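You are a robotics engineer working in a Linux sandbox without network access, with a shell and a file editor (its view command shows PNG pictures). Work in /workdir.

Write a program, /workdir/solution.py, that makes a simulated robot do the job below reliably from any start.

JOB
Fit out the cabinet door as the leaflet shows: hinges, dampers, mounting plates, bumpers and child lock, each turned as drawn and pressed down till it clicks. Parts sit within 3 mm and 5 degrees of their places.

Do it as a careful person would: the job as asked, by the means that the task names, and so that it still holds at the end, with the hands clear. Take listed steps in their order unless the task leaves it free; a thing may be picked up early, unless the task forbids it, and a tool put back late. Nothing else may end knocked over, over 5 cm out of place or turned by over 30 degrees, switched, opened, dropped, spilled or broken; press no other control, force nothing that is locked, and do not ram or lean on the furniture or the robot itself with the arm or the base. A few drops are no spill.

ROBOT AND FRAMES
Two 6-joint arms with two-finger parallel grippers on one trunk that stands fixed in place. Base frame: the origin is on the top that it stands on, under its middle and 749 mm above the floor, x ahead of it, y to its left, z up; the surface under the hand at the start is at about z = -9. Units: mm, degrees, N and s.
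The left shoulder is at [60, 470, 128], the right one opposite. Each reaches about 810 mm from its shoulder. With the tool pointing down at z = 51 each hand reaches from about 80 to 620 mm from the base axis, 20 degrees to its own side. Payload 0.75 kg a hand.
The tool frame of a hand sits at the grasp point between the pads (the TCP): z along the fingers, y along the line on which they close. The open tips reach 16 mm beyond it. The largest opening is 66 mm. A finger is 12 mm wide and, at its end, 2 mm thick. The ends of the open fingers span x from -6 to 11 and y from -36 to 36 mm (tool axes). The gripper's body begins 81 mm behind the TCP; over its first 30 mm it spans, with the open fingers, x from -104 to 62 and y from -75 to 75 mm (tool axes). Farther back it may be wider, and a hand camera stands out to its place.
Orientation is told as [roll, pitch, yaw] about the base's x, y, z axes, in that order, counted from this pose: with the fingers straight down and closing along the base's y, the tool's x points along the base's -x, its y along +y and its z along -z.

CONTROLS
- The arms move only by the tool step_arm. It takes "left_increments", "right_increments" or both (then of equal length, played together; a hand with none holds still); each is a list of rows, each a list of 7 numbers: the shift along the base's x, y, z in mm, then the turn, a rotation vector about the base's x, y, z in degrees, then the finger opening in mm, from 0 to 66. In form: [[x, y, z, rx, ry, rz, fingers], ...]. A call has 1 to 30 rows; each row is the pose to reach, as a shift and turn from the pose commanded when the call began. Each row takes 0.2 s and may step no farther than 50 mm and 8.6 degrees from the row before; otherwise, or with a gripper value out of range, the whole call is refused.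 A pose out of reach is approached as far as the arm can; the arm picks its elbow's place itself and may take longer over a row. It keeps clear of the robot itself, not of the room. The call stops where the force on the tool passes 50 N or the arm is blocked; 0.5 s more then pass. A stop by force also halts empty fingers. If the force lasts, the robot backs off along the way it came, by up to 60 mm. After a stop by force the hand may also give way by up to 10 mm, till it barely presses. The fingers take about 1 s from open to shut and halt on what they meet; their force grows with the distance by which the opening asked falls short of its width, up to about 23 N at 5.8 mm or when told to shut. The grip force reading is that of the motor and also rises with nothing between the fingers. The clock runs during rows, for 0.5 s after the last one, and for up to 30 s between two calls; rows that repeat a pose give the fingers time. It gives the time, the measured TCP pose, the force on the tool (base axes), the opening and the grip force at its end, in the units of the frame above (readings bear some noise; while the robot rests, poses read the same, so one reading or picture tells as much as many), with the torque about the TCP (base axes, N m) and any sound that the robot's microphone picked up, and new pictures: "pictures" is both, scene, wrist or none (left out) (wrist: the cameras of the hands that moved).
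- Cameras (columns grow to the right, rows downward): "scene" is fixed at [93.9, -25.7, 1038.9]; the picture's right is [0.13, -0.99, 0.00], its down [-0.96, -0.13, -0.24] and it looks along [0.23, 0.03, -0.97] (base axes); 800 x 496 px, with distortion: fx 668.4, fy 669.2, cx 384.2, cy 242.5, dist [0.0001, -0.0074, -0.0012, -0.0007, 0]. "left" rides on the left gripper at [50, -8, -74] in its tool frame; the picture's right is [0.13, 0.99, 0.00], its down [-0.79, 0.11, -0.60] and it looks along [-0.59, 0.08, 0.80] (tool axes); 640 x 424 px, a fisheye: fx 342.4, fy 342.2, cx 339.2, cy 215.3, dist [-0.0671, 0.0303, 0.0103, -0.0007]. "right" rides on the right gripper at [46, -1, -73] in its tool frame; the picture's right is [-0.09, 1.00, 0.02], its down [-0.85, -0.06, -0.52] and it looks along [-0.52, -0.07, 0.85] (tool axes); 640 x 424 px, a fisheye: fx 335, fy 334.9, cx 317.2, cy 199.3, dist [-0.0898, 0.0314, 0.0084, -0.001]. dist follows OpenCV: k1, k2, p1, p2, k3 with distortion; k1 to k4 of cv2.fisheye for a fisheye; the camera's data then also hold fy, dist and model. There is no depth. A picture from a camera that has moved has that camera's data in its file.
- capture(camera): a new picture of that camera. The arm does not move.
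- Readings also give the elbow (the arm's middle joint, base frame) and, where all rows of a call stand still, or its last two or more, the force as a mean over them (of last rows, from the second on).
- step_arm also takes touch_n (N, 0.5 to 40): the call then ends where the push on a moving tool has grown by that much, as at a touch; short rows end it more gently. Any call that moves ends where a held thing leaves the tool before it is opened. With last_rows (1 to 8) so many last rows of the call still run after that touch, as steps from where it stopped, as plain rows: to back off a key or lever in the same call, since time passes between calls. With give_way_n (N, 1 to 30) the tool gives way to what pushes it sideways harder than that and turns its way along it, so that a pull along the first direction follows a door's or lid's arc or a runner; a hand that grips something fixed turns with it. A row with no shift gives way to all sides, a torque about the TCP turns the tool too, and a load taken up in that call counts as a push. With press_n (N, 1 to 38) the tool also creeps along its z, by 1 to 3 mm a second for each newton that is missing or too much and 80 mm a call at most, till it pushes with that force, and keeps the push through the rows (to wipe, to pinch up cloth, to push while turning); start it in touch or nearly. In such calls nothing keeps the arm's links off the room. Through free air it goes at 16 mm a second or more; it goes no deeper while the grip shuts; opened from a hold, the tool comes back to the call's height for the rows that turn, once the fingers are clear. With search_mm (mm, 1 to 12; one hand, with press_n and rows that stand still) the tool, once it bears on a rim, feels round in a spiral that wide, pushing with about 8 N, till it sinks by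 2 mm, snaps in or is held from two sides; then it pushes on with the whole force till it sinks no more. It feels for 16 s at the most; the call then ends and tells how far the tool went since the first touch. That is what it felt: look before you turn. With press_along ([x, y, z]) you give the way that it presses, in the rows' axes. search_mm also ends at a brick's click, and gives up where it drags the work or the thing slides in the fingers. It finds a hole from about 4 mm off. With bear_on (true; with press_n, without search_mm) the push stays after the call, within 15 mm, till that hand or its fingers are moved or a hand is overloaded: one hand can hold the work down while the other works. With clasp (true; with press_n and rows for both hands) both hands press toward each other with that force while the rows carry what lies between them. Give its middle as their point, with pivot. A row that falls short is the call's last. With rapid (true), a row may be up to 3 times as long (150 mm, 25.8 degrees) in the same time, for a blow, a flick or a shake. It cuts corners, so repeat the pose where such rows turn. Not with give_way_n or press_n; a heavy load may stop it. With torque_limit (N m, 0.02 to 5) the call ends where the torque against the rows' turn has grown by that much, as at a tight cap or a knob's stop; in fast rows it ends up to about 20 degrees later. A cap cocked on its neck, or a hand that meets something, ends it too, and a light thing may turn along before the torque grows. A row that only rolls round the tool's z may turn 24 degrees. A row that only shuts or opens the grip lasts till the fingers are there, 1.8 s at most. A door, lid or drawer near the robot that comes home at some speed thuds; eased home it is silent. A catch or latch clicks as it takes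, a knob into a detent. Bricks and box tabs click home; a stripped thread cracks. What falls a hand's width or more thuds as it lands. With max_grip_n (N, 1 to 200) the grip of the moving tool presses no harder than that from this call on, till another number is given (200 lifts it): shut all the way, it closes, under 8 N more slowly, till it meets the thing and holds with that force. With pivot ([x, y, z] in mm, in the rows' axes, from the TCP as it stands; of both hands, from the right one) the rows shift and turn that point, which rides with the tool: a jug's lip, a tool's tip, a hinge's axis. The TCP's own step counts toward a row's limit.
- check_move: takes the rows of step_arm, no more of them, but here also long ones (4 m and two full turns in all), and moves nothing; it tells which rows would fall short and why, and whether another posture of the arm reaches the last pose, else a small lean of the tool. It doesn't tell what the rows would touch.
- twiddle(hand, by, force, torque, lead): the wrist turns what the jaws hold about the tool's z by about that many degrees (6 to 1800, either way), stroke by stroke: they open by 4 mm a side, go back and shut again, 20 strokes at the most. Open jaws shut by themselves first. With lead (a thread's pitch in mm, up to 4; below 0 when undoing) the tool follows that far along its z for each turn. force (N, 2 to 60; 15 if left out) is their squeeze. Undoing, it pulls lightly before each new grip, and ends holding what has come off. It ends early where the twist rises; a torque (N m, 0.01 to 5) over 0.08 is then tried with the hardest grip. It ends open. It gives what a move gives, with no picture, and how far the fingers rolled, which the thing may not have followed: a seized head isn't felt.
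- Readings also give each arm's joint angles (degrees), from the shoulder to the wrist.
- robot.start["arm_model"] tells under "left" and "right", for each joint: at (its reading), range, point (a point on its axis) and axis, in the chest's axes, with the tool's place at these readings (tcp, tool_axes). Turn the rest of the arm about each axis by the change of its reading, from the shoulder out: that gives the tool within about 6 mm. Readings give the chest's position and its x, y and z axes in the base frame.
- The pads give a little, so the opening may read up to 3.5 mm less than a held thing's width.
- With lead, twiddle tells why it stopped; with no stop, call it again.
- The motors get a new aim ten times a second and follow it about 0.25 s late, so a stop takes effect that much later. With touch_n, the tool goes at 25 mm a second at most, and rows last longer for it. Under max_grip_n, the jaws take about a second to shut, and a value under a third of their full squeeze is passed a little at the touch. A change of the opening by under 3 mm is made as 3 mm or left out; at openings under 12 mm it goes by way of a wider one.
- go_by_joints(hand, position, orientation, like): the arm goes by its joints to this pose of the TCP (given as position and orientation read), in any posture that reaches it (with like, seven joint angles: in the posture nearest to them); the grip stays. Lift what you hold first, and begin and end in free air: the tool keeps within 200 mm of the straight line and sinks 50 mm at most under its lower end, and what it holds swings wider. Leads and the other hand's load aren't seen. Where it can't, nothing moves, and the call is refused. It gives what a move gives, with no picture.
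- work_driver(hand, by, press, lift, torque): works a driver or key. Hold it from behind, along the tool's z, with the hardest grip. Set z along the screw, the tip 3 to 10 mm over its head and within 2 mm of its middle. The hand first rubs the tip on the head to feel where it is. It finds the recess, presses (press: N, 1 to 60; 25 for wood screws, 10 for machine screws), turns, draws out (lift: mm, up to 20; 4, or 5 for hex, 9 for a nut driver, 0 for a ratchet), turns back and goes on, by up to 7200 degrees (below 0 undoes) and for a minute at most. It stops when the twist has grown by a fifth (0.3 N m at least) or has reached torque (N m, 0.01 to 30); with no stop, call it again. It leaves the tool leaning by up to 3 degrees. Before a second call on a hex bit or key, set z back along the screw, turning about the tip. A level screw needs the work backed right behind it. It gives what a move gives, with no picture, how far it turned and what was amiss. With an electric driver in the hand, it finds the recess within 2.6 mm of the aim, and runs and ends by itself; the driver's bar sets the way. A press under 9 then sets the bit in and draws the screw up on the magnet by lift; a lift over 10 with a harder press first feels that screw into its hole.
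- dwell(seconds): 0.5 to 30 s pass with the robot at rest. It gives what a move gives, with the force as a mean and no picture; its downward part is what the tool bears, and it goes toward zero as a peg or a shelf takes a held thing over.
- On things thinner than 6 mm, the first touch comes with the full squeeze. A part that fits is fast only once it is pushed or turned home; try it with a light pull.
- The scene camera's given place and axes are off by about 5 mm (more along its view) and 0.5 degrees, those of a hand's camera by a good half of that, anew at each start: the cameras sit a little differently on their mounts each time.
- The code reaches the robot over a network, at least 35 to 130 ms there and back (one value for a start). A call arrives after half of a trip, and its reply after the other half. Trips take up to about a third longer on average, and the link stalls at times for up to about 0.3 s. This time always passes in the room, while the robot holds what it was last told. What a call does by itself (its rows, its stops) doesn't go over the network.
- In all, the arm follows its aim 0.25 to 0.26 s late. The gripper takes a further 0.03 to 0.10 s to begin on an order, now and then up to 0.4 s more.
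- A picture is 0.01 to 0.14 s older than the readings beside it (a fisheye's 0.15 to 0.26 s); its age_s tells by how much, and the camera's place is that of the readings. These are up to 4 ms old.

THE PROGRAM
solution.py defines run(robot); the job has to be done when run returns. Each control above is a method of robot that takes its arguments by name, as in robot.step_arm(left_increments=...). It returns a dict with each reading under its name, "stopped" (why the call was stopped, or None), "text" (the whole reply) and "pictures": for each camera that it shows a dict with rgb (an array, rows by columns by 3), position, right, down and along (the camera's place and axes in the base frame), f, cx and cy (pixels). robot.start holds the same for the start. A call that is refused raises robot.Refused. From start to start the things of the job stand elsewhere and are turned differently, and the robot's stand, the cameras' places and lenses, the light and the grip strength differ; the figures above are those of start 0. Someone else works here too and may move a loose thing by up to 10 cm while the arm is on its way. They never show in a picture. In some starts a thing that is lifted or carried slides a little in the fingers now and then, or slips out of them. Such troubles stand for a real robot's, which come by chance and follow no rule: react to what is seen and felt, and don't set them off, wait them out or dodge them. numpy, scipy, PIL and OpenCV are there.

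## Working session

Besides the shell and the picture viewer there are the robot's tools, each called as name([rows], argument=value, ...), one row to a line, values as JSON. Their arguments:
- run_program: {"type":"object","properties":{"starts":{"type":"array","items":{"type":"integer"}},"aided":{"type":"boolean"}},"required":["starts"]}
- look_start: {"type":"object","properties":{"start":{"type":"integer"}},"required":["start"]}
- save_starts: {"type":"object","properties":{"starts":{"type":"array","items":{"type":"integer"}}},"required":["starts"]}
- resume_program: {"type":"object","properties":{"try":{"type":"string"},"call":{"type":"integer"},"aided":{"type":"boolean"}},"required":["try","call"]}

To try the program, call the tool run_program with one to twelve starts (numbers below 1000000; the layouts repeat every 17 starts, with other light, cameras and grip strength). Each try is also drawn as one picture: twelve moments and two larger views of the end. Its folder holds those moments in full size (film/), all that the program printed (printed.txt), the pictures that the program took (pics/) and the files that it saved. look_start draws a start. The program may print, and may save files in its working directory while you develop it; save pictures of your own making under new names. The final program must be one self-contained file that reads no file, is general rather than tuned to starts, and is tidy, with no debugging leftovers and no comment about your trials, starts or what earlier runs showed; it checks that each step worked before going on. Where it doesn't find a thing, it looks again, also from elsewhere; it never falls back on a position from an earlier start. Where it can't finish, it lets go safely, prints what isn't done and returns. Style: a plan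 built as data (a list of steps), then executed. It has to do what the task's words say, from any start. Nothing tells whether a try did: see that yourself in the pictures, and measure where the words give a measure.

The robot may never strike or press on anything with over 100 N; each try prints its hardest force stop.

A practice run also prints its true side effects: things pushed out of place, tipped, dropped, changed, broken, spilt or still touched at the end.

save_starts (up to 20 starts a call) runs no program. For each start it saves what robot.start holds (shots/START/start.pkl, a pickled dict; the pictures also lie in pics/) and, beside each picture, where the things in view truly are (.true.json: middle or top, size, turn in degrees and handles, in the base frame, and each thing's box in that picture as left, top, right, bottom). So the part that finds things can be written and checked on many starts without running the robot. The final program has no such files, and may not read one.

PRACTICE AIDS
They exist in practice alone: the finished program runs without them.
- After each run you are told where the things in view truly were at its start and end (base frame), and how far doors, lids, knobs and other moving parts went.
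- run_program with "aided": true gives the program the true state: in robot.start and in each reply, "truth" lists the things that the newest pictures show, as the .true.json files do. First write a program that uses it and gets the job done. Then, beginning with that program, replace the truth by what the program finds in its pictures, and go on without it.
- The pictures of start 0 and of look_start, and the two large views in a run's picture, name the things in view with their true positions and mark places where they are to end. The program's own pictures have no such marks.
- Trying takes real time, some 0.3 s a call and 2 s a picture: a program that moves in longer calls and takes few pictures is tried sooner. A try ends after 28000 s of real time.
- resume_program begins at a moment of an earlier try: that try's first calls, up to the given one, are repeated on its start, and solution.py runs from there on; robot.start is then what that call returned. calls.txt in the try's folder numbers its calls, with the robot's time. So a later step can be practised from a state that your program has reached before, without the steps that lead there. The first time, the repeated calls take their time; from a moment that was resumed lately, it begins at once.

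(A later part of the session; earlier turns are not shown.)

```bash
cd /workdir && cat src/40_vision.py src/90_job.py
```

```text
# ---------------------------------------------------------------- pictures

class View:
    """A fisheye picture with the camera's pose; screens are (shape, pose, margin) that block the sight."""

    def __init__(self, picture, side, joints, gap):
        self.side, self.joints, self.gap = side, joints, gap
        self.tool, self.camera, self.screens = np.eye(4), np.eye(4), []
        self.rgb = np.asarray(picture["rgb"])
        self.focal = np.array([picture["f"], picture["fy"]])
        self.middle = np.array([picture["cx"], picture["cy"]])
        self.distortion = np.r_[np.asarray(picture["dist"], float)[3::-1], 1]
        self.smooth = cv2.GaussianBlur(self.rgb.astype(np.float32), (0, 0), 0.7)
        self.grain = 0.3 + 1.5 * np.median(abs(self.rgb - self.smooth))
        self.field = self._lit_field()

    def _lit_field(self):
        """The pixels inside the lens's image circle."""
        _, labels = cv2.connectedComponents((self.smooth.max(2) < 12).astype(np.uint8))
        corners = labels[[0, 0, -1, -1], [0, -1, 0, -1]]
        dark = np.isin(labels, corners[corners > 0]).astype(np.uint8)
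        return cv2.dilate(dark, np.ones((21, 21), np.uint8)) == 0

    def varied(self, **changes):
        other = copy.copy(self)
        vars(other).update(changes)
        return other

    @property
    def eye(self):
        return self.camera[:3, 3]

    def project(self, points):
        local = (points - self.eye) @ self.camera[:3, :3]
        radius = np.maximum(np.hypot(local[..., 0], local[..., 1]), 1e-9)
        theta = np.minimum(np.arctan2(radius, local[..., 2]), 1.6)
        bent = theta * np.polyval(self.distortion, theta ** 2)
        return self.middle + self.focal * local[..., :2] * (bent / radius)[..., None]

    def rays(self, pixels):
        flat = (np.asarray(pixels, float) - self.middle) / self.focal
        bent = theta = np.maximum(np.linalg.norm(flat, axis=-1, keepdims=True), 1e-9)
        for _ in range(8):
            theta = bent / np.polyval(self.distortion, theta ** 2)
        return np.concatenate([flat / bent * np.sin(theta), np.cos(theta)], -1) @ self.camera[:3, :3].T

    def on_plane(self, pixels, height):
        rays = self.rays(pixels)
        return self.eye + rays * (height - self.eye[2]) / np.minimum(rays[..., 2:], -1e-3)

    def sees(self, points, border=4):
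        """Which points lie in the picture and behind no screen."""
        pixels = self.project(points).round().astype(int)
        size = np.array(self.field.shape[::-1])
        seen = ((pixels >= border) & (pixels < size - border)).all(1)
        seen[seen] = self.field[pixels[seen, 1], pixels[seen, 0]]
        for shape, T, margin in self.screens:
            back = inverse(T)
            seen[seen] = ~shape.hides(apply(back, points[seen]), apply(back, self.eye), margin)
        return seen

    def colours(self, pixels):
        """Colours at a two-dimensional array of pixel positions."""
        return cv2.remap(self.smooth, pixels.astype(np.float32), None, cv2.INTER_LINEAR,
                         borderMode=cv2.BORDER_REPLICATE)


class Trace:
    """The visible edges of a shape in one view, and the picture's edges beside them."""

    def __init__(self, shape, T, view, reach):
        self.view = view
        index, points, contour = shape.outline(apply(inverse(T), view.eye))
        seen = view.sees(apply(T, points))
        self.index, self.points, self.contour = index[seen], points[seen], contour[seen]
        self.pixels = view.project(apply(T, self.points))
        along = view.project(apply(T, self.points + 0.1 * shape.tangents[self.index])) - self.pixels
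        span = np.linalg.norm(along, axis=1) * 10 * shape.lengths[self.index]
        self.weights = np.minimum(span, 6) / 6 * np.where(self.contour | shape.flat[self.index], 1, 0.4)
        self.normals = unit(along)[:, ::-1] * (1, -1)
        if len(self.points) and reach:
            self._search(unit(along), int(reach))

    def _search(self, along, reach):
        """Finds the strongest edges on each sample's normal that run the way the model's does."""
        steps = np.arange(-reach - 2, reach + 3)
        line = self.pixels[:, None] + steps[:, None] * self.normals[:, None]
        before, centre, after = (self.view.colours(line + side * along[:, None]) for side in (-1.5, 0, 1.5))
        profile = (before + centre + after) / 3
        across = np.linalg.norm(profile[:, 2:] - profile[:, :-2], axis=2) / 2
        lengthwise = np.linalg.norm(after - before, axis=2)[:, 2:-2] / 3
        left, peak, right = across[:, :-2], across[:, 1:-1], across[:, 2:]
        floor = 0.025 * profile[:, 2:-2].mean(2) + 0.8 * self.view.grain
        strength = peak ** 2 / (peak ** 2 + floor ** 2 + 4 * lengthwise ** 2) * ((peak >= left) & (peak > right))
        place = steps[2:-2] + np.clip(0.5 * (right - left) / np.maximum(2 * peak - left - right, 1e-6), -0.5, 0.5)
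        best = np.argsort(-strength, axis=1)[:, :4]
        self.strengths = np.take_along_axis(strength, best, 1)
        self.places = np.take_along_axis(place, best, 1)

    def moved(self, T):
        """Pixels by which each sample has moved along its normal at another pose."""
        return ((self.view.project(apply(T, self.points)) - self.pixels) * self.normals).sum(1)

    def match(self, moved, width):
        """Distance to each sample's best edge, and how well that edge agrees (0 to 1)."""
        errors = self.places - moved[:, None]
        merits = self.strengths / (1 + (errors / width) ** 2) ** 2
        rows, best = np.arange(len(errors)), merits.argmax(1)
        return errors[rows, best], merits[rows, best]

    def jacobian(self, T):
        """Motion of the samples for a nudge of the pose."""
        places = apply(T, self.points)
        slope = np.stack([((self.view.project(places + 0.05 * axis) - self.pixels) * self.normals).sum(1) / 0.05
                          for axis in T[:3, :3].T], 1)
        return np.c_[slope, np.cross(self.points, slope)]


@dataclass
class Fit:
    pose: np.ndarray
    score: float = 0.0        # share of the visible edges that the pictures confirm
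    support: float = 0.0      # amount of confirmed edge
    merit: float = 0.0        # the same, beyond what chance would give
    evidence: float = 0.0     # the same again, with faint edges counting as much as strong ones
    information: np.ndarray = field(default_factory=lambda: np.zeros((6, 6)))


def fit_shape(shape, T, views, prior, reaches=(10, 6, 3, 2), anchor=None):
    """Moves a shape until its edges lie on those of the pictures; prior ties it to anchor."""
    anchor = T if anchor is None else anchor
    for reach in reaches:
        traces = [t for t in (Trace(shape, T, view, reach) for view in views) if len(t.points)]
        if not traces:
            return Fit(T)
        slopes = np.vstack([trace.jacobian(T) for trace in traces])
        weights = np.concatenate([trace.weights for trace in traces])
        for width in np.maximum(reach * np.array([1.0, 0.8, 0.6, 0.5]), 1.5):
            errors, merits = np.hstack([trace.match(trace.moved(T), width) for trace in traces])
            weighted = slopes.T * (weights * merits / (0.4 * width) ** 2)
            information = weighted @ slopes
            T = nudged(T, np.linalg.solve(information + prior, weighted @ errors - prior @ offset_of(T, anchor)))
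    merits = np.concatenate([trace.match(trace.moved(T), 2.0)[1] for trace in traces])
    support, evidence = weights @ merits, weights @ np.minimum(2 * merits - 0.5, 0.5)
    return Fit(T, support / (weights.sum() + 1), support, support - 0.35 * weights.sum(), evidence, information)


def swung(shape, T, view, span=40):
    """The pose, swung about the camera by up to span pixels to where its edges agree best."""
    trace = Trace(shape, T, view, 1.4 * span)
    if not len(trace.points):
        return T
    shifts = np.array(list(itertools.product(range(-span, span + 1, 3), repeat=2)))
    best = max(shifts, key=lambda shift: trace.weights @ trace.match(trace.normals @ shift, 4.0)[1])
    middle = trace.pixels.mean(0)
    rotation = cv2.Rodrigues(np.cross(view.rays(middle), view.rays(middle + best)))[0]
    return pose(rotation, view.eye - rotation @ view.eye) @ T


# ---------------------------------------------------------------- the job

def seat_of(world, kind, index):
    return Place(world.seats(kind)[index], 0, HANDLING[kind].depth * world.scale, world.door, True)


def sits(part, seat, height):
    """Whether a part stands in a seat, turned as it should be and at most that much too high."""
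    offset = (part.pose - seat.pose)[:3, 3]
    degrees = angle(part.pose[:3, 2], Z) if part.kind == "bumper" else apart(part.pose, seat.pose)[1]
    return np.linalg.norm(offset[:2]) < 2.5 and -2.5 < offset[2] < height and degrees < 9


def choose_part(world, kind, index):
    """The part for a seat, such that the ways of all parts of its kind are short."""
    seats = [seat[:3, 3] for seat in world.seats(kind)]
    parts = [part for part in world.parts if part.kind == kind]

    def effort(order):
        ways = [np.linalg.norm(part.pose[:3, 3] - seat) for part, seat in zip(order, seats) if part]
        return sum(way ** 2 - 1e6 * (way < 8) for way in ways)

    return min(itertools.permutations(parts + [None] * (len(seats) - len(parts))), key=effort)[index]


def obstacle(world, part, seat):
    """A loose part that lies too near a seat, if any."""
    cloud = placed(part.shape.cloud, seat.pose)
    return next((other for other in world.parts if other is not part and not other.clicked and other.gaps(cloud).min() < 6), None)


def get_bearings(world):
    """Calibrates both arms on the door, and finds the leaflet, the boards and the parts."""
    world.forget()
    for arm in world.arms[::-1]:
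        world.park(arm)
    slanted = [view for arm in world.arms for view in calibrate(world, arm)]
    slanted = list(map(world.posed, slanted))
    verify_calibration(world, slanted)
    world.fixtures.append(find_leaflet(world, slanted))
    views = [view for arm in world.arms[::-1] for view in overflight(world, arm)]
    watch(world, views)
    find_boards(world, views)
    for view in views:
        resight(world, world.posed(view))
    say("bearings", "scale %.3f" % world.scale, world.door.centre.round(), len(world.slabs), len(world.calibration.sightings))  #D
    keep("survey", views, world)  #D
    seek_parts(world, list(map(world.posed, views)))
    store(world)  #D


def has_bearings(world):
    return bool(world.surveys)


def attempt(world, action, hold, *details):
    """Acts with a hold; if that goes wrong, the hold counts as worse from then on."""
    world.failures.append(hold.tool)
    action(world, hold, *details)
    world.failures.pop()


def put_aside(world, arm):
    """Sets an arm's load down on a free spot."""
    arm.grasp.rough = True
    check_load(world, arm, world.look(arm))
    attempt(world, set_down, plan_release(world, arm, seat_of(world, arm.load.kind, -1)))


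def fit_part(world, kind, index):
    """Does whatever is next to get a part into this seat."""
    if arm := next((arm for arm in world.arms if arm.load), None):
        if arm.load.kind != kind:
            return put_aside(world, arm)
        check_load(world, arm, world.look(arm))
        return attempt(world, set_down, plan_release(world, arm, seat_of(world, kind, index)))
    if not choose_part(world, kind, index):
        survey(world)
    if not (part := choose_part(world, kind, index)):
        raise Trouble(f"no {kind} is to be seen")
    if not (part := examine(world, part.centre, part)):
        raise Trouble(f"the {kind} is not where it was")
    seat = seat_of(world, kind, index)
    if sits(part, seat, 0.7 * seat.depth) and part.presses < 3:
        return attempt(world, press, plan_press(world, part, seat), part)
    if (other := obstacle(world, part, seat)) and (other := examine(world, other.centre, other)):
        hold = plan_pick(world, other, seat_of(world, other.kind, -1))
        attempt(world, pick, hold, other)
        return put_aside(world, hold.arm)
    return attempt(world, pick, plan_pick(world, part, seat_of(world, kind, index)), part)


def is_fitted(world, kind, index):
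    return any(part.kind == kind and part.clicked and sits(part, seat_of(world, kind, index), 1) for part in world.parts)


def clear_hands(world):
    for arm in world.arms:
        if arm.load:
            put_aside(world, arm)
    if world.working:
        world.park(world.working)


def hands_are_clear(world):
    return not world.working and not any(arm.load for arm in world.arms)


def recover(world):
    """Frees an arm that was stopped, and brings what is known of the things up to date."""
    for arm in world.arms:
        if arm.halted:
            arm.free()
        for place, part in itertools.product(arm.pops, world.parts):
            if np.linalg.norm(part.centre - place) < 80:
                part.clicked, part.presses = False, int(part.clicked)
        arm.pops.clear()
    while has_bearings(world) and (world.stale or world.lacking() and world.surveys.count(world.lacking()) < 2):
        survey(world)


@dataclass(frozen=True)
class Step:
    """A step of the job: work does whatever is next for it, done tells whether it holds."""
    name: str
    work: Callable
    done: Callable
    details: tuple = ()


PLAN = [
    Step("find the door and its parts", get_bearings, has_bearings),
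    Step("fit the first hinge", fit_part, is_fitted, ("hinge", 0)),
    Step("fit the second hinge", fit_part, is_fitted, ("hinge", 1)),
    Step("fit the first damper", fit_part, is_fitted, ("damper", 0)),
    Step("fit the second damper", fit_part, is_fitted, ("damper", 1)),
    Step("fit the first mounting plate", fit_part, is_fitted, ("plate", 0)),
    Step("fit the second mounting plate", fit_part, is_fitted, ("plate", 1)),
    Step("fit the first bumper", fit_part, is_fitted, ("bumper", 0)),
    Step("fit the second bumper", fit_part, is_fitted, ("bumper", 1)),
    Step("fit the child lock", fit_part, is_fitted, ("lock", 0)),
]
FINISH = [Step("let go and take the hands clear", clear_hands, hands_are_clear)]
PATIENCE, SETBACK = 60, 3       # the tries that a step may use up, and how many more a trouble counts for


def execute(world, plan):
    """Works at the first step that does not hold, as long as there is one; returns those that had to be left."""
    tries = collections.Counter()
    while (left := [step for step in plan if not step.done(world, *step.details)]) and tries[left[0]] < PATIENCE:
        step = left[0]
        tries[step] or say("=====", step.name)  #D
        tries[step] += 1
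        try:
            recover(world)
            step.work(world, *step.details)
        except (Trouble, world.robot.Refused, ValueError, cv2.error) as trouble:
            tries[step] += SETBACK
            print(f"{step.name}: {trouble}")
            troubled(trouble)  #D
    return left


def run(robot):
    robot = spy(robot)  #D
    world = World(robot)
    restore(world)  #D
    left = execute(world, PLAN) + execute(world, FINISH)
    say("END", len(left))  #D
    print("Not done: " + "; ".join(step.name for step in left) if left else "The door is fitted out.")
```

```bash
cd /workdir && cat src/76_parts.py
```

```text
# ---------------------------------------------------------------- finding the parts

def plain_pixels(world, view):
    """The pixels in which only a bare, level face should show."""
    rays = view.rays(np.mgrid[:view.rgb.shape[0]:2, :view.rgb.shape[1]:2][::-1].reshape(2, -1).T)
    depths = (world.table - view.eye[2]) / np.minimum(rays[:, 2], -1e-3)
    plain = rays[:, 2] < -0.6
    for thing in world.things:
        back = inverse(thing.pose)
        depth, material = thing.shape.cast(apply(back, view.eye), rays @ back[:3, :3].T)
        bare = np.isin(material, ("white", "wood")) & (thing in world.slabs.values())
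        plain, depths = plain & (bare | (depth > depths)), np.minimum(depth, depths)
    points = view.eye + rays * depths[:, None]
    heights = points[:, 2].reshape(view.rgb[::2, ::2].shape[:2])
    level = cv2.morphologyEx(heights, cv2.MORPH_GRADIENT, np.ones((3, 3))) < 0.2
    plain = (plain & view.sees(points)).reshape(heights.shape) & level
    return cv2.erode(plain.astype(np.float32), np.ones((3, 3)))


def oddness(world, views, chart):
    """How much detail all the views show on each cell of a face that should be bare."""
    points = chart.points(world.floor(chart.places) + 6).reshape(-1, 3)
    total, count = np.zeros((2, len(points)))
    for view in views:
        image, plain = np.log(view.smooth[::2, ::2] + 10), plain_pixels(world, view)
        image = np.dstack([2.5 * image - 1.5 * image.mean(2, keepdims=True), np.ones_like(plain)]) * plain[..., None]
        fine, broad = (cv2.GaussianBlur(image, (0, 0), sigma) + 1e-6 for sigma in (0.8, 2.5))
        detail = np.minimum(np.linalg.norm(fine / fine[..., 3:] - broad / broad[..., 3:], axis=2), 0.5)
        maps = cv2.GaussianBlur(np.dstack([detail * plain, plain]), (0, 0), 2.5)
        index = np.flatnonzero(unit(view.eye - points)[:, 2] > 0.65)
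        index = index[world.screened(view).sees(points[index])]
        column, row = (view.project(points[index]) / 2).round().astype(int).T
        detail, share = maps[row, column].T
        weight = share * (250 / np.linalg.norm(view.eye - points[index], axis=1)) ** 4
        total[index] += weight * np.log(0.01 + detail / (share + 1e-3))
        count[index] += weight
    usual = np.median(total[count > 0.3] / count[count > 0.3])
    on_robot = (points[:, 0] < 180) & (abs(points[:, 1]) > 350)
    odd = (np.maximum(total - usual * count, 0) / (count + 0.15) * ~on_robot).reshape(chart.places.shape[:2])
    return cv2.morphologyEx(odd, cv2.MORPH_TOPHAT, np.ones((31, 31)))


def odd_spots(world, chart, odd, radius):
    """Places within reach where something of that radius stands out, and the larger holes; each with its oddness."""
    size = round(1.4 * radius / chart.CELL)
    ring = cv2.circle(np.zeros((2 * size + 1, 2 * size + 1), np.uint8), (size, size), size, 1)
    odd = cv2.GaussianBlur(odd, (0, 0), 0.3 * (radius - 6) / chart.CELL)
    merits = odd - 0.7 * cv2.dilate(odd, ring)
    reach = np.min([np.linalg.norm(chart.places - arm.linkage.shoulder[:2], axis=2) for arm in world.arms], axis=0)
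    peaks = (odd == cv2.dilate(odd, np.ones((11, 11)))) & (merits > 0.15) & (reach < 680) & (abs(chart.places) < (645, 590)).all(2)
    spots = sorted(zip(merits[peaks], chart.places[peaks]), key=lambda spot: -spot[0])[:16]
    spots += [(0.5, apply(slab.pose, hole.centre)[:2])
              for slab in world.slabs.values() for hole in slab.shape.holes if hole.radius > 9.8 * world.scale]
    return [(merit, np.r_[place, world.floor(place) + 6]) for merit, place in spots]


RESTS = {
    "hinge": [Z, (0, 0.94, -0.33), (0, 1, 0.05), (0, -0.98, 0.19), (0.77, -0.64, 0), (-0.77, -0.64, 0)],
    "damper": [Z, Y, X, -X, -Z, (0, -0.95, 0.3)],
    "plate": [Z, Y, (0, -0.79, -0.61), (0, -0.91, 0.41)],
    "bumper": [Z, Y, -Z, (0, 0.8, 0.6)],
    "lock": [Z, Y, -Y, X, -X, (0.87, 0, -0.5), (-0.87, 0, -0.5), (0, -0.92, -0.38)],
}


def all_round(count):
    """Directions spread evenly over a sphere."""
    z, yaw = np.linspace(1 - 1 / count, 1 / count - 1, count), 2.4 * np.arange(count)
    return np.c_[np.sqrt(1 - z * z) * np.cos(yaw), np.sqrt(1 - z * z) * np.sin(yaw), z]


def leanings(kind):
    """The upward directions of a part that leans on something."""
    return [turn(X, degrees)[2] for degrees in range(18, 180, 18)] if kind == "bumper" else all_round(70)


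def resting(up):
    """The shortest rotation that brings this direction of a part to the top."""
    return turn(X, 180) if up[2] < -0.999 else turn(unit(np.cross(up, Z)), angle(np.array(up), Z))


class Patch:
    """The edges around a place in one view, by direction, for trying outlines at many shifts at once."""

    BINS = 8

    def __init__(self, view, centre, radius, shifts):
        self.view, self.middle = view, view.project(centre)
        self.step = 1.2 * view.focal[0] / np.linalg.norm(centre - view.eye)
        moves = ((view.project(centre + shifts) - self.middle) / self.step).round().astype(int)
        reach, self.half = abs(moves).max(), round(1.3 * radius) + 4
        self.moves, size = moves + reach, self.half + reach
        pixels = self.middle + self.step * np.mgrid[-size:size + 1, -size:size + 1].T
        dx, dy = ((view.colours(pixels + way) - view.colours(pixels - way)) / 2 for way in 1.2 * np.eye(2))
        floor = 0.035 * view.colours(pixels).mean(2) + view.grain
        ways = np.arange(self.BINS) * np.pi / self.BINS
        energy = np.array([((np.cos(way) * dx + np.sin(way) * dy) ** 2).sum(2) for way in ways], np.float32)
        strength = energy / (energy + floor.astype(np.float32) ** 2 + 4 * np.roll(energy, self.BINS // 2, axis=0))
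        strength = np.array([(layer + cv2.dilate(layer, np.ones((3, 3)))) / 2 for layer in strength])
        self.windows = np.lib.stride_tricks.sliding_window_view(strength, (2 * reach + 1,) * 2, (1, 2))

    def merits(self, shape, T):
        """How well the shape's edges agree with the picture's at each shift."""
        trace = Trace(shape, T, self.view, 0)
        cells = ((trace.pixels - self.middle) / self.step).round().astype(int) + self.half
        column, row = np.clip(cells, 0, self.windows.shape[1] - 1).T
        way = (np.arctan2(*trace.normals.T[::-1]) / np.pi * self.BINS).round().astype(int) % self.BINS
        total = np.tensordot(trace.weights.astype(np.float32), self.windows[way, row, column], 1)
        return total[self.moves[:, 1], self.moves[:, 0]] - 0.45 * trace.weights.sum()


def pose_guesses(world, kind, spot, views, ups):
    """Poses of a part near a spot with one of these directions upward, likeliest first."""
    shape = world.shapes[kind]
    radius = 8 + shape.radius / 2
    across = np.arange(-radius, radius + 1, 1.5)
    places = np.array([p for p in itertools.product(across, across) if np.hypot(*p) <= radius])
    floors = world.floor(spot[:2] + places)
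    base = world.floor(spot[:2])
    heights = np.arange(max(floors.min() - 12, world.table), floors.max() + 7, 3)
    shifts = np.array([(*place, height - base) for height in heights for place in places])
    patches = [Patch(view.varied(screens=view.screens[:1]), np.r_[spot[:2], base + shape.half.min()], shape.radius, shifts)
               for view in views]
    guesses = []
    for up in ups:
        for yaw in range(0, 1 if kind == "bumper" and abs(up[2]) == 1 else 360, 15):
            rotation = turn(Z, yaw) @ resting(up)
            T = pose(rotation, np.r_[(spot - rotation @ shape.centre)[:2], base - (shape.corners @ rotation[2]).min()])
            merits = sum(patch.merits(shape, T) for patch in patches)
            guesses.append((merits.max(), shifted(T, shifts[merits.argmax()])))
    return [T for _, T in sorted(guesses, key=lambda guess: -guess[0])]


def without_decoys(world, view, neighbours):
    """The view without what could pass for a small part: the rims of holes, the boards' sockets and the neighbours' edges."""
    mask = np.ones(view.field.shape, np.uint8)

    def outline(points):
        return cv2.convexHull(view.project(points).round().astype(np.int32))

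    for slab in world.slabs.values():
        for hole in slab.shape.holes:
            for ring in (hole.points[:, 2] > hole.centre[2], hole.points[:, 2] < hole.centre[2]):
                cv2.polylines(mask, [outline(apply(slab.pose, hole.points[ring]))], True, 0)
        for socket in (solid for solid in slab.shape.solids if solid.radius < 20):
            cv2.fillConvexPoly(mask, outline(apply(slab.pose, socket.points)), 0)
    for part in neighbours:
        column, row = Trace(part.shape, part.pose, view.varied(screens=[]), 0).pixels.round().astype(int).T
        mask[row, column] = 0
    return view.varied(field=view.field & (cv2.erode(mask, cv2.getStructuringElement(cv2.MORPH_ELLIPSE, (5, 5))) > 0))


def plausible(world, shape, T):
    """Whether a part so placed rests on something and is inside nothing."""
    gaps = world.gaps(placed(shape.cloud, T))
    cores = np.array([(*solid.centre, 0) for solid in shape.solids])
    return gaps.min() < 2.5 and np.mean(gaps < -2) < 0.08 and np.mean(world.gaps(placed(cores, T)) < -0.5) < 0.3 + 0.4 / len(cores)


def recognise(world, kind, spot, views, ups, hints=()):
    """The best fit of such a part near a spot, from the likeliest poses, the seats there and the poses hinted at."""
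    shape, best = world.shapes[kind], Fit(pose(None, spot))
    around = spot + np.array(list(itertools.product((-9, 9), (-9, 9), (0, 12))))
    neighbours = [part for part in world.parts if kind == "bumper" and np.linalg.norm(part.centre - spot) < 100]
    views = [without_decoys(world, view, neighbours) for view in best_views([world.screened(view) for view in views], around, 4)]
    if len(views) > 1:
        count, reaches = (8, (6, 4, 2)) if len(ups) < 10 else (20, (14, 9, 6, 4, 2))
        seats = [T for T in world.seats(kind) if np.linalg.norm((T[:3, 3] - spot)[:2]) < 30]
        for T in [*hints, *seats, *pose_guesses(world, kind, spot, views, ups)[:count]]:
            fit = fit_shape(shape, T, views, stiffness(3, 10, pose(None, shape.centre)), reaches)
            if fit.merit + fit.evidence > best.merit + best.evidence and plausible(world, shape, fit.pose):
                best = fit
    return best


def sight_cost(world, spot, eye, eyes):
    """How poorly a camera shows a spot: from afar, past other things, at a bad slant or much as from the other eyes."""
    around = spot + np.array(list(itertools.product((-6, 0, 6), (-6, 0, 6), (0,))))
    hidden = np.any([thing.hides(around, eye) for thing in world.things], axis=0).mean()
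    likeness = sum(max(22 - angle(eye - spot, other - spot), 0) for other in eyes)
    return np.linalg.norm(eye - spot) + 120 * hidden + 1.5 * abs(angle(eye - spot, Z) - 27) + likeness


def close_views(world, spot, height):
    """Pictures of a spot from all round, from other sides each time, with the hand at least that high over the table.

    A nearly straight elbow is avoided, since the camera's place is less certain with it."""
    arm = world.nearest_arm(spot)
    if arm.load is None:
        arm.opening = 66.0
    cloud, postures, eyes = world.cloud(arm), [], []
    for yaw in ((-130, -45, 45, 130), (-155, -75, 10, 95), (-95, -10, 75, 155))[len(world.searches(spot)) % 3]:
        choices = []
        for twist, lean, roll in itertools.product((0, -25, 25), (0, -15, 15, 35), (0, -15, 15)):
            for distance in (165, 190, 215, 245, 280):
                T = viewpoint(world, arm, spot, distance, yaw + twist, lean, roll, 26 if arm.load is None else 10)
                eye, q = apply(T, world.calibration.mount(arm.side)[:3, 3]), arm.solve(T)
                hand = placed(cloud, T)
                if arm.linkage.margin(q) > 1 and hand[:, 2].min() > world.table + height and world.clearance(hand) > 22:
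                    strain = 0.4 * np.abs([twist, lean, roll]).sum() + 8 * max(41 - q[2], 0)
                    choices.append((sight_cost(world, spot, eye, eyes) + strain, q, eye))
                    break
        if choices:
            _, q, eye = min(choices, key=lambda choice: choice[0])
            postures.append(q)
            eyes.append(eye)
    views = []
    for q in sorted(postures, key=lambda q: q[5] * -np.sign(arm.joints[5])):
        world.travel(arm, q)
        views.append(world.look(arm))
    return views


def find_parts(world, views):
    """Adds the lacking parts that the views show plainly; returns the doubtful spots with their promise."""
    chart, doubts = Chart(), []
    for kind in world.lacking():
        for odd, spot in odd_spots(world, chart, oddness(world, views, chart), world.shapes[kind].radius):
            if kind in world.lacking():
                fit = recognise(world, kind, spot, views, RESTS[kind])
                part = Thing(kind, world.shapes[kind], fit.pose)
                if fit.merit > 12 and kind != "bumper" and not world.searches(part.centre):
                    world.parts.append(part)
                else:
                    remoteness = max(min(slab.gaps(np.array([(*spot, 0)]), 400)[0] for slab in world.slabs.values()) - 100, 0)
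                    letdown = sum(1.5 if hint else 5 for hint in world.searches(spot))
                    doubts.append((min(fit.evidence, 12) + 8 * odd - remoteness / 40 - letdown, kind, spot))
    return doubts


def examine(world, spot, former=None):
    """Looks closely at a spot and returns the part that is there: the one that was thought to be, or a lacking one."""
    views = close_views(world, spot, 110 if {"hinge", "plate"} & set(world.lacking()) else 55)
    watch(world, views)
    kinds, hints, fits = world.lacking(), [], []
    if former:
        world.parts.remove(former)
        kinds, hints = [former.kind], [former.pose]
    for ups in (RESTS.get, leanings):
        fits += [(kind, recognise(world, kind, spot, views, ups(kind), hints)) for kind in kinds]
        kind, fit = max(fits, key=lambda item: item[1].merit + item[1].evidence)
        if fit.score > 0.5 and fit.merit >= 6:
            break
    say("examine", spot.round(), kind, len(views), len(fits), "%.2f/%d/%d" % (fit.score, fit.merit, fit.evidence), "up", fit.pose[2, :3], *(["off", degs(offset_of(fit.pose, former.pose))] if former else []))  #D
    keep("examine", views, world, kind=kind, pose=fit.pose, spot=spot, hints=hints)  #D
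    if fit.evidence < 6 or fit.score < (0.33 if kind == "bumper" else 0.41):
        world.searched.append((spot, fit.evidence > 2))
        return None
    world.parts.append(replace(former, pose=fit.pose) if former else Thing(kind, world.shapes[kind], fit.pose))
    return world.parts[-1]


def seek_parts(world, views):
    """Finds the lacking parts in views from above, with a closer look at the likeliest spots."""
    visited = []
    world.surveys.append(None)
    for _, kind, spot in sorted(find_parts(world, views), key=lambda doubt: -doubt[0]):
        known = visited + [part.centre for part in world.parts if not part.clicked]
        if kind in world.lacking() and len(visited) < 8 and all(np.linalg.norm((spot - other)[:2]) > 14 for other in known):
            visited.append(spot)
            examine(world, spot)
    world.surveys[-1] = world.lacking()
    say("lacking", world.lacking())  #D


def is_gone(world, part, views):
    """Whether the views show that a part is no longer where it was."""
    views = best_views([world.screened(view, part) for view in views], apply(part.pose, part.shape.cloud[::9, :3]), 4)
    return fit_shape(part.shape, part.pose, views, stiffness(1, 2), (3, 2)).merit < 0


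def survey(world):
    """Looks over the whole table for what has been moved or lost."""
    views = [view for arm in world.arms for view in overflight(world, arm)]
    keep("survey", views, world)  #D
    for slab in world.slabs.values():
        if (fit := locate(world, slab, views)) and fit.score > 0.5:
            world.shift(slab, fit.pose)
    find_boards(world, views)
    world.parts = [part for part in world.parts if part.clicked or not is_gone(world, part, views)]
    world.stale = False
    seek_parts(world, views)
```

```bash
cd /workdir && cat src/70_world.py src/72_calibrate.py
```

```text
# ---------------------------------------------------------------- the work place

@dataclass(eq=False)
class Thing:
    """Something on the table; the pose of an arm's load is in the tool frame."""
    kind: str
    shape: Shape
    pose: np.ndarray
    clicked: bool = False
    presses: int = 0

    @property
    def centre(self):
        return apply(self.pose, self.shape.centre)

    def gaps(self, cloud, far=25.0):
        """Distance to each of these balls, up to far."""
        local, gaps = (cloud[:, :3] - self.pose[:3, 3]) @ self.pose[:3, :3], np.full(len(cloud), far)
        near = (abs(local - self.shape.centre) - self.shape.half).max(1) - cloud[:, 3] < far
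        if near.any():
            gaps[near] = np.minimum(self.shape.distance(local[near]) - cloud[near, 3], far)
        return gaps

    def hides(self, points, eye):
        back = inverse(self.pose)
        return self.shape.hides(apply(back, points), apply(back, eye), 0)


@functools.cache
def finger_screen(gap):
    return Shape(fingers(gap) + finger_roots(gap), spacing=30)


def placed(cloud, T):
    return np.c_[apply(T, cloud[:, :3]), cloud[:, 3]]


class World:
    """What is known of the table, and the ways of looking at it and of moving over it."""

    CRUISE = 122.0
    PARKED = np.array([-5.0, -15, 105, 0, 90, 0])

    def __init__(self, robot):
        self.robot, self.working = robot, None
        self.arms = [Arm(robot, side) for side in SIDES]
        self.forget()

    def forget(self):
        self.calibration = Calibration(self.robot.start)
        for arm in self.arms:
            arm.calibration = self.calibration
        self.slabs, self.parts, self.searched, self.failures = {}, [], [], []
        self.fixtures = [Thing("robot", Shape([rod((x, y, -20), (x, y, top), radius, "black")], spacing=500), np.eye(4))
                         for x, y, top, radius in ROBOT_COLUMNS]
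        self.scale, self.shapes, self.stale = 0.0, {}, False
        self.surveys = []       # what each survey has left lacking
        self.refresh()

    @property
    def table(self):
        return self.calibration["table"][0]

    @property
    def door(self):
        return next((slab for slab in self.slabs.values() if slab.kind == "door"), None)

    @property
    def things(self):
        return [*self.slabs.values(), *self.parts, *self.fixtures]

    def refresh(self):
        """Takes over the calibration's newest scale and places."""
        if abs(self.calibration["scale"][0] - self.scale) > 4e-4:
            self.scale = self.calibration["scale"][0]
            self.shapes = {kind: nominal_shape(kind).scaled(self.scale) for kind in MODELS}
        for name, slab in self.slabs.items():
            slab.shape, slab.pose = self.shapes[slab.kind], self.calibration.slab(name)

    def add_slab(self, kind, T):
        name = f"{kind} {len(self.calibration.blocks)}"
        self.calibration.declare(name, [T[0, 3], T[1, 3], heading(T)], [60, 60, 20])
        self.slabs[name] = Thing(kind, self.shapes[kind], T)
        return name

    def name_of(self, slab):
        return next(name for name in self.slabs if self.slabs[name] is slab)

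    def shift(self, slab, T):
        """Gives a slab a new pose, together with the parts on it."""
        for part in self.parts:
            if (abs(apply(inverse(slab.pose), part.centre)) < slab.shape.half + 6)[:2].all():
                part.pose = T @ inverse(slab.pose) @ part.pose
        slab.pose = T

    @contextlib.contextmanager
    def without(self, part):
        self.parts.remove(part)
        try:
            yield
        finally:
            self.parts.append(part)

    def look(self, arm):
        arm.settle()
        picture = self.robot.capture(camera=arm.side)["pictures"][arm.side]
        view = self.posed(View(picture, arm.side, arm.joints, arm.gap))
        if arm.load:
            view.screens.append((arm.load.shape, view.tool @ arm.load.pose, 1.0))
        return view

    def posed(self, view):
        """The view, with its camera placed by the newest calibration."""
        view.tool = self.calibration.tool(view.side, view.joints)
        view.camera = view.tool @ self.calibration.mount(view.side)
        view.screens = [(finger_screen(round(view.gap)), view.tool, 1.0)]
        return view

    def screened(self, view, *exposed):
        """The view with all the known things but these as screens."""
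        things = [thing for thing in self.things if thing not in exposed]
        return view.varied(screens=view.screens + [(thing.shape, thing.pose, 0.3) for thing in things])

    def sight(self, view, name, fit):
        """Feeds a slab's fit to the calibration."""
        self.calibration.add(view.side, view.joints, name, view.camera, fit, self.scale)
        self.refresh()
        self.posed(view)

    def floor(self, places):
        """The height of the table or slab at each place."""
        heights = np.full(np.shape(places)[:-1], self.table)
        for slab in self.slabs.values():
            local = (np.asarray(places)[..., :2] - slab.pose[:2, 3]) @ slab.pose[:2, :2]
            for solid in slab.shape.solids:
                low, high = solid.points.min(0), solid.points.max(0)
                inside = ((local > low[:2]) & (local < high[:2])).all(-1)
                heights = np.maximum(heights, self.table + high[2] * inside)
        return heights

    def seats(self, kind):
        """The poses in which such parts are to end."""
        return [self.door.pose @ pose(None, np.multiply(place, self.scale)) for place in SEATS[kind]]

    def gaps(self, cloud):
        """Distance from each ball of a cloud to the table and to all that stands on it."""
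        return np.min([cloud[:, 2] - cloud[:, 3] - self.table] + [thing.gaps(cloud) for thing in self.things], axis=0)

    def clearance(self, cloud):
        return self.gaps(cloud).min()

    def nearest_arm(self, place):
        return min(self.arms, key=lambda arm: np.linalg.norm(arm.linkage.shoulder - place))

    def searches(self, spot):
        """For each search of a spot that was in vain, whether something like a part showed all the same."""
        return [hint for other, hint in self.searched if np.linalg.norm((spot - other)[:2]) < 14]

    def lacking(self):
        """The kinds of part, largest first, of which one is not accounted for."""
        known = [thing.kind for thing in self.things + [arm.load for arm in self.arms if arm.load]]
        return [kind for kind, count in COUNTS.items() if known.count(kind) < count]

    @staticmethod
    def cloud(arm):
        """The hand with its load, in the tool frame."""
        hand = hand_cloud(round(max(arm.gap, arm.opening)))
        return hand if arm.load is None else np.vstack([hand, placed(arm.load.shape.cloud, arm.load.pose)])

    def aloft(self, arm, q, height):
        """The posture, raised till all of the hand is that high over the table."""
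        cloud = self.cloud(arm)
        for _ in range(4):
            lack = self.table + height - (apply(arm.pose_at(q), cloud[:, :3])[:, 2] - cloud[:, 3]).min()
            q = arm.raised(q, lack) if lack > 2 else q
        return q

    def route(self, arm, goal, height, swing, folded):
        """The postures up, across and down to a goal; on the way the arm may swing outward and fold in."""
        ends = [self.aloft(arm, q, height) for q in (arm.joints, goal)]
        stops = [np.r_[q[0] - swing, q[1:]] for q in ends]
        if folded:
            stops[1:1] = [np.r_[q[0], self.PARKED[1:5], q[5]] for q in stops]
        legs = [(a, b) for a, b in itertools.pairwise([ends[0], *stops, ends[1]]) if (a != b).any()]
        across = ends[:1] + [self.aloft(arm, q, height) for a, b in legs for q in arm.between(a, b, 38, 6.5)]
        up, down = ([arm.raised(low, rise) for rise in np.arange(22, (arm.pose_at(high) - arm.pose_at(low))[2, 3], 22)]
                    for low, high in zip((arm.joints, goal), ends))
        return up, across, down[::-1] + [goal]

    def travel(self, arm, goal):
        """Moves to a posture over the tops of the things, once the other arm is out of the way."""
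        if self.working not in (None, arm):
            self.park(self.working)
        if arm.adrift:
            arm.anchor()
        self.working, cloud = arm, self.cloud(arm)

        def room(postures):
            return min(self.clearance(placed(cloud, arm.pose_at(q))) for q in postures)

        if apart(arm.tool, arm.pose_at(goal))[0] < 150 and room(arm.between(arm.joints, goal, 12, 5)) >= 22:
            return arm.follow([goal], 30)
        for swing, folded, rise in itertools.product((0, 12), (False, True), (0, 60)):
            up, across, down = self.route(arm, goal, self.CRUISE + rise, swing, folded)
            if room(across) >= min(12, room([across[0], across[-1]]) - 3) and room(down) > -2:
                return arm.follow(up + across + down, 24 if arm.load else 46)
        raise Trouble(f"the {arm.side} arm has no free way")

    def park(self, arm):
        """Takes an arm out of the way; while it waits there, any stop of the other arm resets its commanded pose, too."""
        self.travel(arm, self.PARKED)
        self.working, arm.adrift = None, True


# ---------------------------------------------------------------- finding the door and calibrating on it

def fit_mount(calibration, views):
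    """Corrects a hand camera's place on its bracket by where it sees the open fingers."""
    side, shape = views[0].side, Shape(fingers(views[0].gap))
    shape.lengths[shape.points[:, 2] < -38] = 0
    views = [view.varied(camera=calibration.brackets[side], screens=[]) for view in views]
    best = Fit(np.eye(4))
    for spacing in (5, 8):
        for shift in itertools.product(range(-1, 2), range(-1, 2), range(-2, 3)):
            fit = fit_shape(shape, pose(None, np.multiply(shift, spacing)), views, stiffness(5, 0.3), (20, 12, 6, 3, 2), np.eye(4))
            best = max(best, fit, key=lambda fit: fit.score)
        if best.score > 0.78:
            break
    calibration.mounts[side] = inverse(best.pose) @ calibration.brackets[side]


def door_guesses(world, view):
    """Poses that the door may have, by each blue patch of its label's size."""
    red, _, blue = np.log(view.smooth + 8).transpose(2, 0, 1)
    blueness = cv2.GaussianBlur(blue - red, (0, 0), 1.5)
    mask = cv2.morphologyEx(blueness, cv2.MORPH_TOPHAT, np.ones((71, 71))) > 0.3
    mask = cv2.morphologyEx((mask & (blueness > 0.1)).astype(np.uint8), cv2.MORPH_CLOSE, np.ones((5, 5)))
    for outline in cv2.findContours(mask, cv2.RETR_EXTERNAL, cv2.CHAIN_APPROX_NONE)[0]:
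        points = view.on_plane(outline[:, 0], world.table + 16)[:, :2].astype(np.float32)
        centre, size, yaw = cv2.minAreaRect(points)
        if 52 < max(size) < 92 and 16 < min(size) < 36 and cv2.contourArea(points) > 0.65 * size[0] * size[1]:
            for flip in (0, 180):
                yield pose(turn(Z, yaw + flip + 90 * (size[1] > size[0])), (*centre, world.table)) @ pose(None, 2 * Y)


def spot_door(world, view):
    """The door's fit in one picture, from its label alone."""
    fits = [Fit(np.eye(4))]
    for T in door_guesses(world, view):
        for depth in (-0.08, 0, 0.08):
            guess = shifted(T, depth * (T[:3, 3] - view.eye))
            fits.append(fit_shape(world.shapes["door"], guess, [view], stiffness(25, 5), (24, 16, 10, 6, 3, 2), T))
    return max(fits, key=lambda fit: fit.support)


def viewpoint(world, arm, target, distance, yaw, lean=0.0, roll=0.0, row=18.0):
    """The tool's pose to look at a target; yaw counts from the arm's own direction, row from the fingers'."""
    outward = target - arm.linkage.shoulder
    rotation = turn(Z, np.degrees(np.arctan2(outward[1], outward[0]))) @ turn(Y, -lean) @ turn(X, roll) @ turn(Z, yaw) @ TOOL_DOWN
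    aim = world.calibration.mount(arm.side)[:3, 3] + distance * turn(Y, -row)[:, 2]
    return pose(rotation, target - rotation @ aim)


def resight(world, view):
    """Improves the calibration with each slab that shows well in a view."""
    for name, slab in world.slabs.items():
        views = [world.screened(view, slab)]
        if Trace(slab.shape, slab.pose, views[0], 2).weights.sum() > 60:
            fit = fit_shape(slab.shape, slab.pose, views, stiffness((1, 1, 0.2), (0.05, 0.05, 0.15)), (8, 5, 3))
            fit = fit_shape(slab.shape, fit.pose, views, stiffness(6, 1.5), (2, 2))
            if fit.score > 0.5:
                world.sight(view, name, fit)


def calibrate(world, arm):
    """Finds the door and learns the arm's errors by looking at it from many postures."""
    stances = [(300, 0, 10, 0), (250, 80, 0, 0), (270, 100, 30, 20), (230, 20, 25, 30),
               (340, -20, 35, 0), (230, -30, 20, -30), (270, -110, 30, -15), (250, -75, 0, 0)]
    views = []

    def look(target, distance, yaw, lean, roll):
        for share in np.linspace(0, 1, 11):
            q = arm.solve(viewpoint(world, arm, target + share * 120 * X, distance, yaw, lean, (1 - share) * roll))
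            q = world.aloft(arm, arm.raised(q, 0), world.CRUISE + 15)
            if world.clearance(placed(world.cloud(arm), arm.pose_at(q))) >= 25:
                break
        world.travel(arm, q)
        views.append(world.look(arm))
        return views[-1]

    places = [(320, 20, 0), (220, 0, 0), (420, 0, 0), (320, -200 * SIDES[arm.side], 0)]
    for target in [world.door.centre] + places if world.door else places:
        view = look(target, *stances[0])
        fit_mount(world.calibration, views)
        fit = spot_door(world, world.posed(view))
        if fit.score > 0.6 and fit.support > 80:
            break
    else:
        raise Trouble("the door is not to be seen")
    name = world.name_of(world.door) if world.door else world.add_slab("door", fit.pose)
    for stance in stances[1:]:
        look(fit.pose[:3, 3], *stance)
    fit_mount(world.calibration, views)
    for view in map(world.posed, views):
        door = world.door
        guess = swung(door.shape, door.pose, view)
        fits = [spot_door(world, view), fit_shape(door.shape, guess, [view], stiffness(10, 3), (12, 8, 5, 3, 2))]
        fit = max((fit for fit in fits if apart(fit.pose, door.pose)[1] < 20), key=lambda fit: fit.support, default=None)
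        if fit and fit.score > 0.55:
            world.sight(view, name, fit)
    return views


def verify_calibration(world, views):
    """Checks that the door shows where it should in nearly all of each arm's views, as the fingers do."""
    for side in SIDES:
        fits = [fit_shape(world.door.shape, world.door.pose, [view], stiffness(0.3, 0.1), (3, 2)) for view in views if view.side == side]
        say("verify", *("%.2f" % fit.score for fit in fits))  #D
        if sum(fit.score > 0.5 for fit in fits) < 7 or abs(world.calibration[side + " mount"]).max() > 1.2:
            raise Trouble(f"the door's pictures from the {side} hand do not agree")


def overflight(world, arm):
    """Pictures from above of all of the table that the arm reaches, from other places with each survey."""
    swing, twist = ((0, 0), (8, 50), (-8, -50))[len(world.surveys) % 3]
    rings = [(520, (70, 48, 26)), (425, (-6, 16, 38, 59, 80)), (320, (82, 54, 26, -2)), (215, (-22, 12, 46, 80))]
    views = []
    if arm.load is None:
        arm.opening = 66.0
    for radius, bearings in rings:
        for bearing in bearings:
            facing = turn(Z, (bearing + swing) * SIDES[arm.side])
            place = np.r_[(arm.linkage.shoulder + radius * facing[:, 0])[:2], world.table + 200]
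            T = pose(facing @ turn(Y, 6) @ turn(Z, twist) @ TOOL_DOWN, place)
            if world.clearance(placed(world.cloud(arm), T)) >= 25:
                world.travel(arm, arm.raised(arm.solve(T), 0))
                views.append(world.look(arm))
    return views
```

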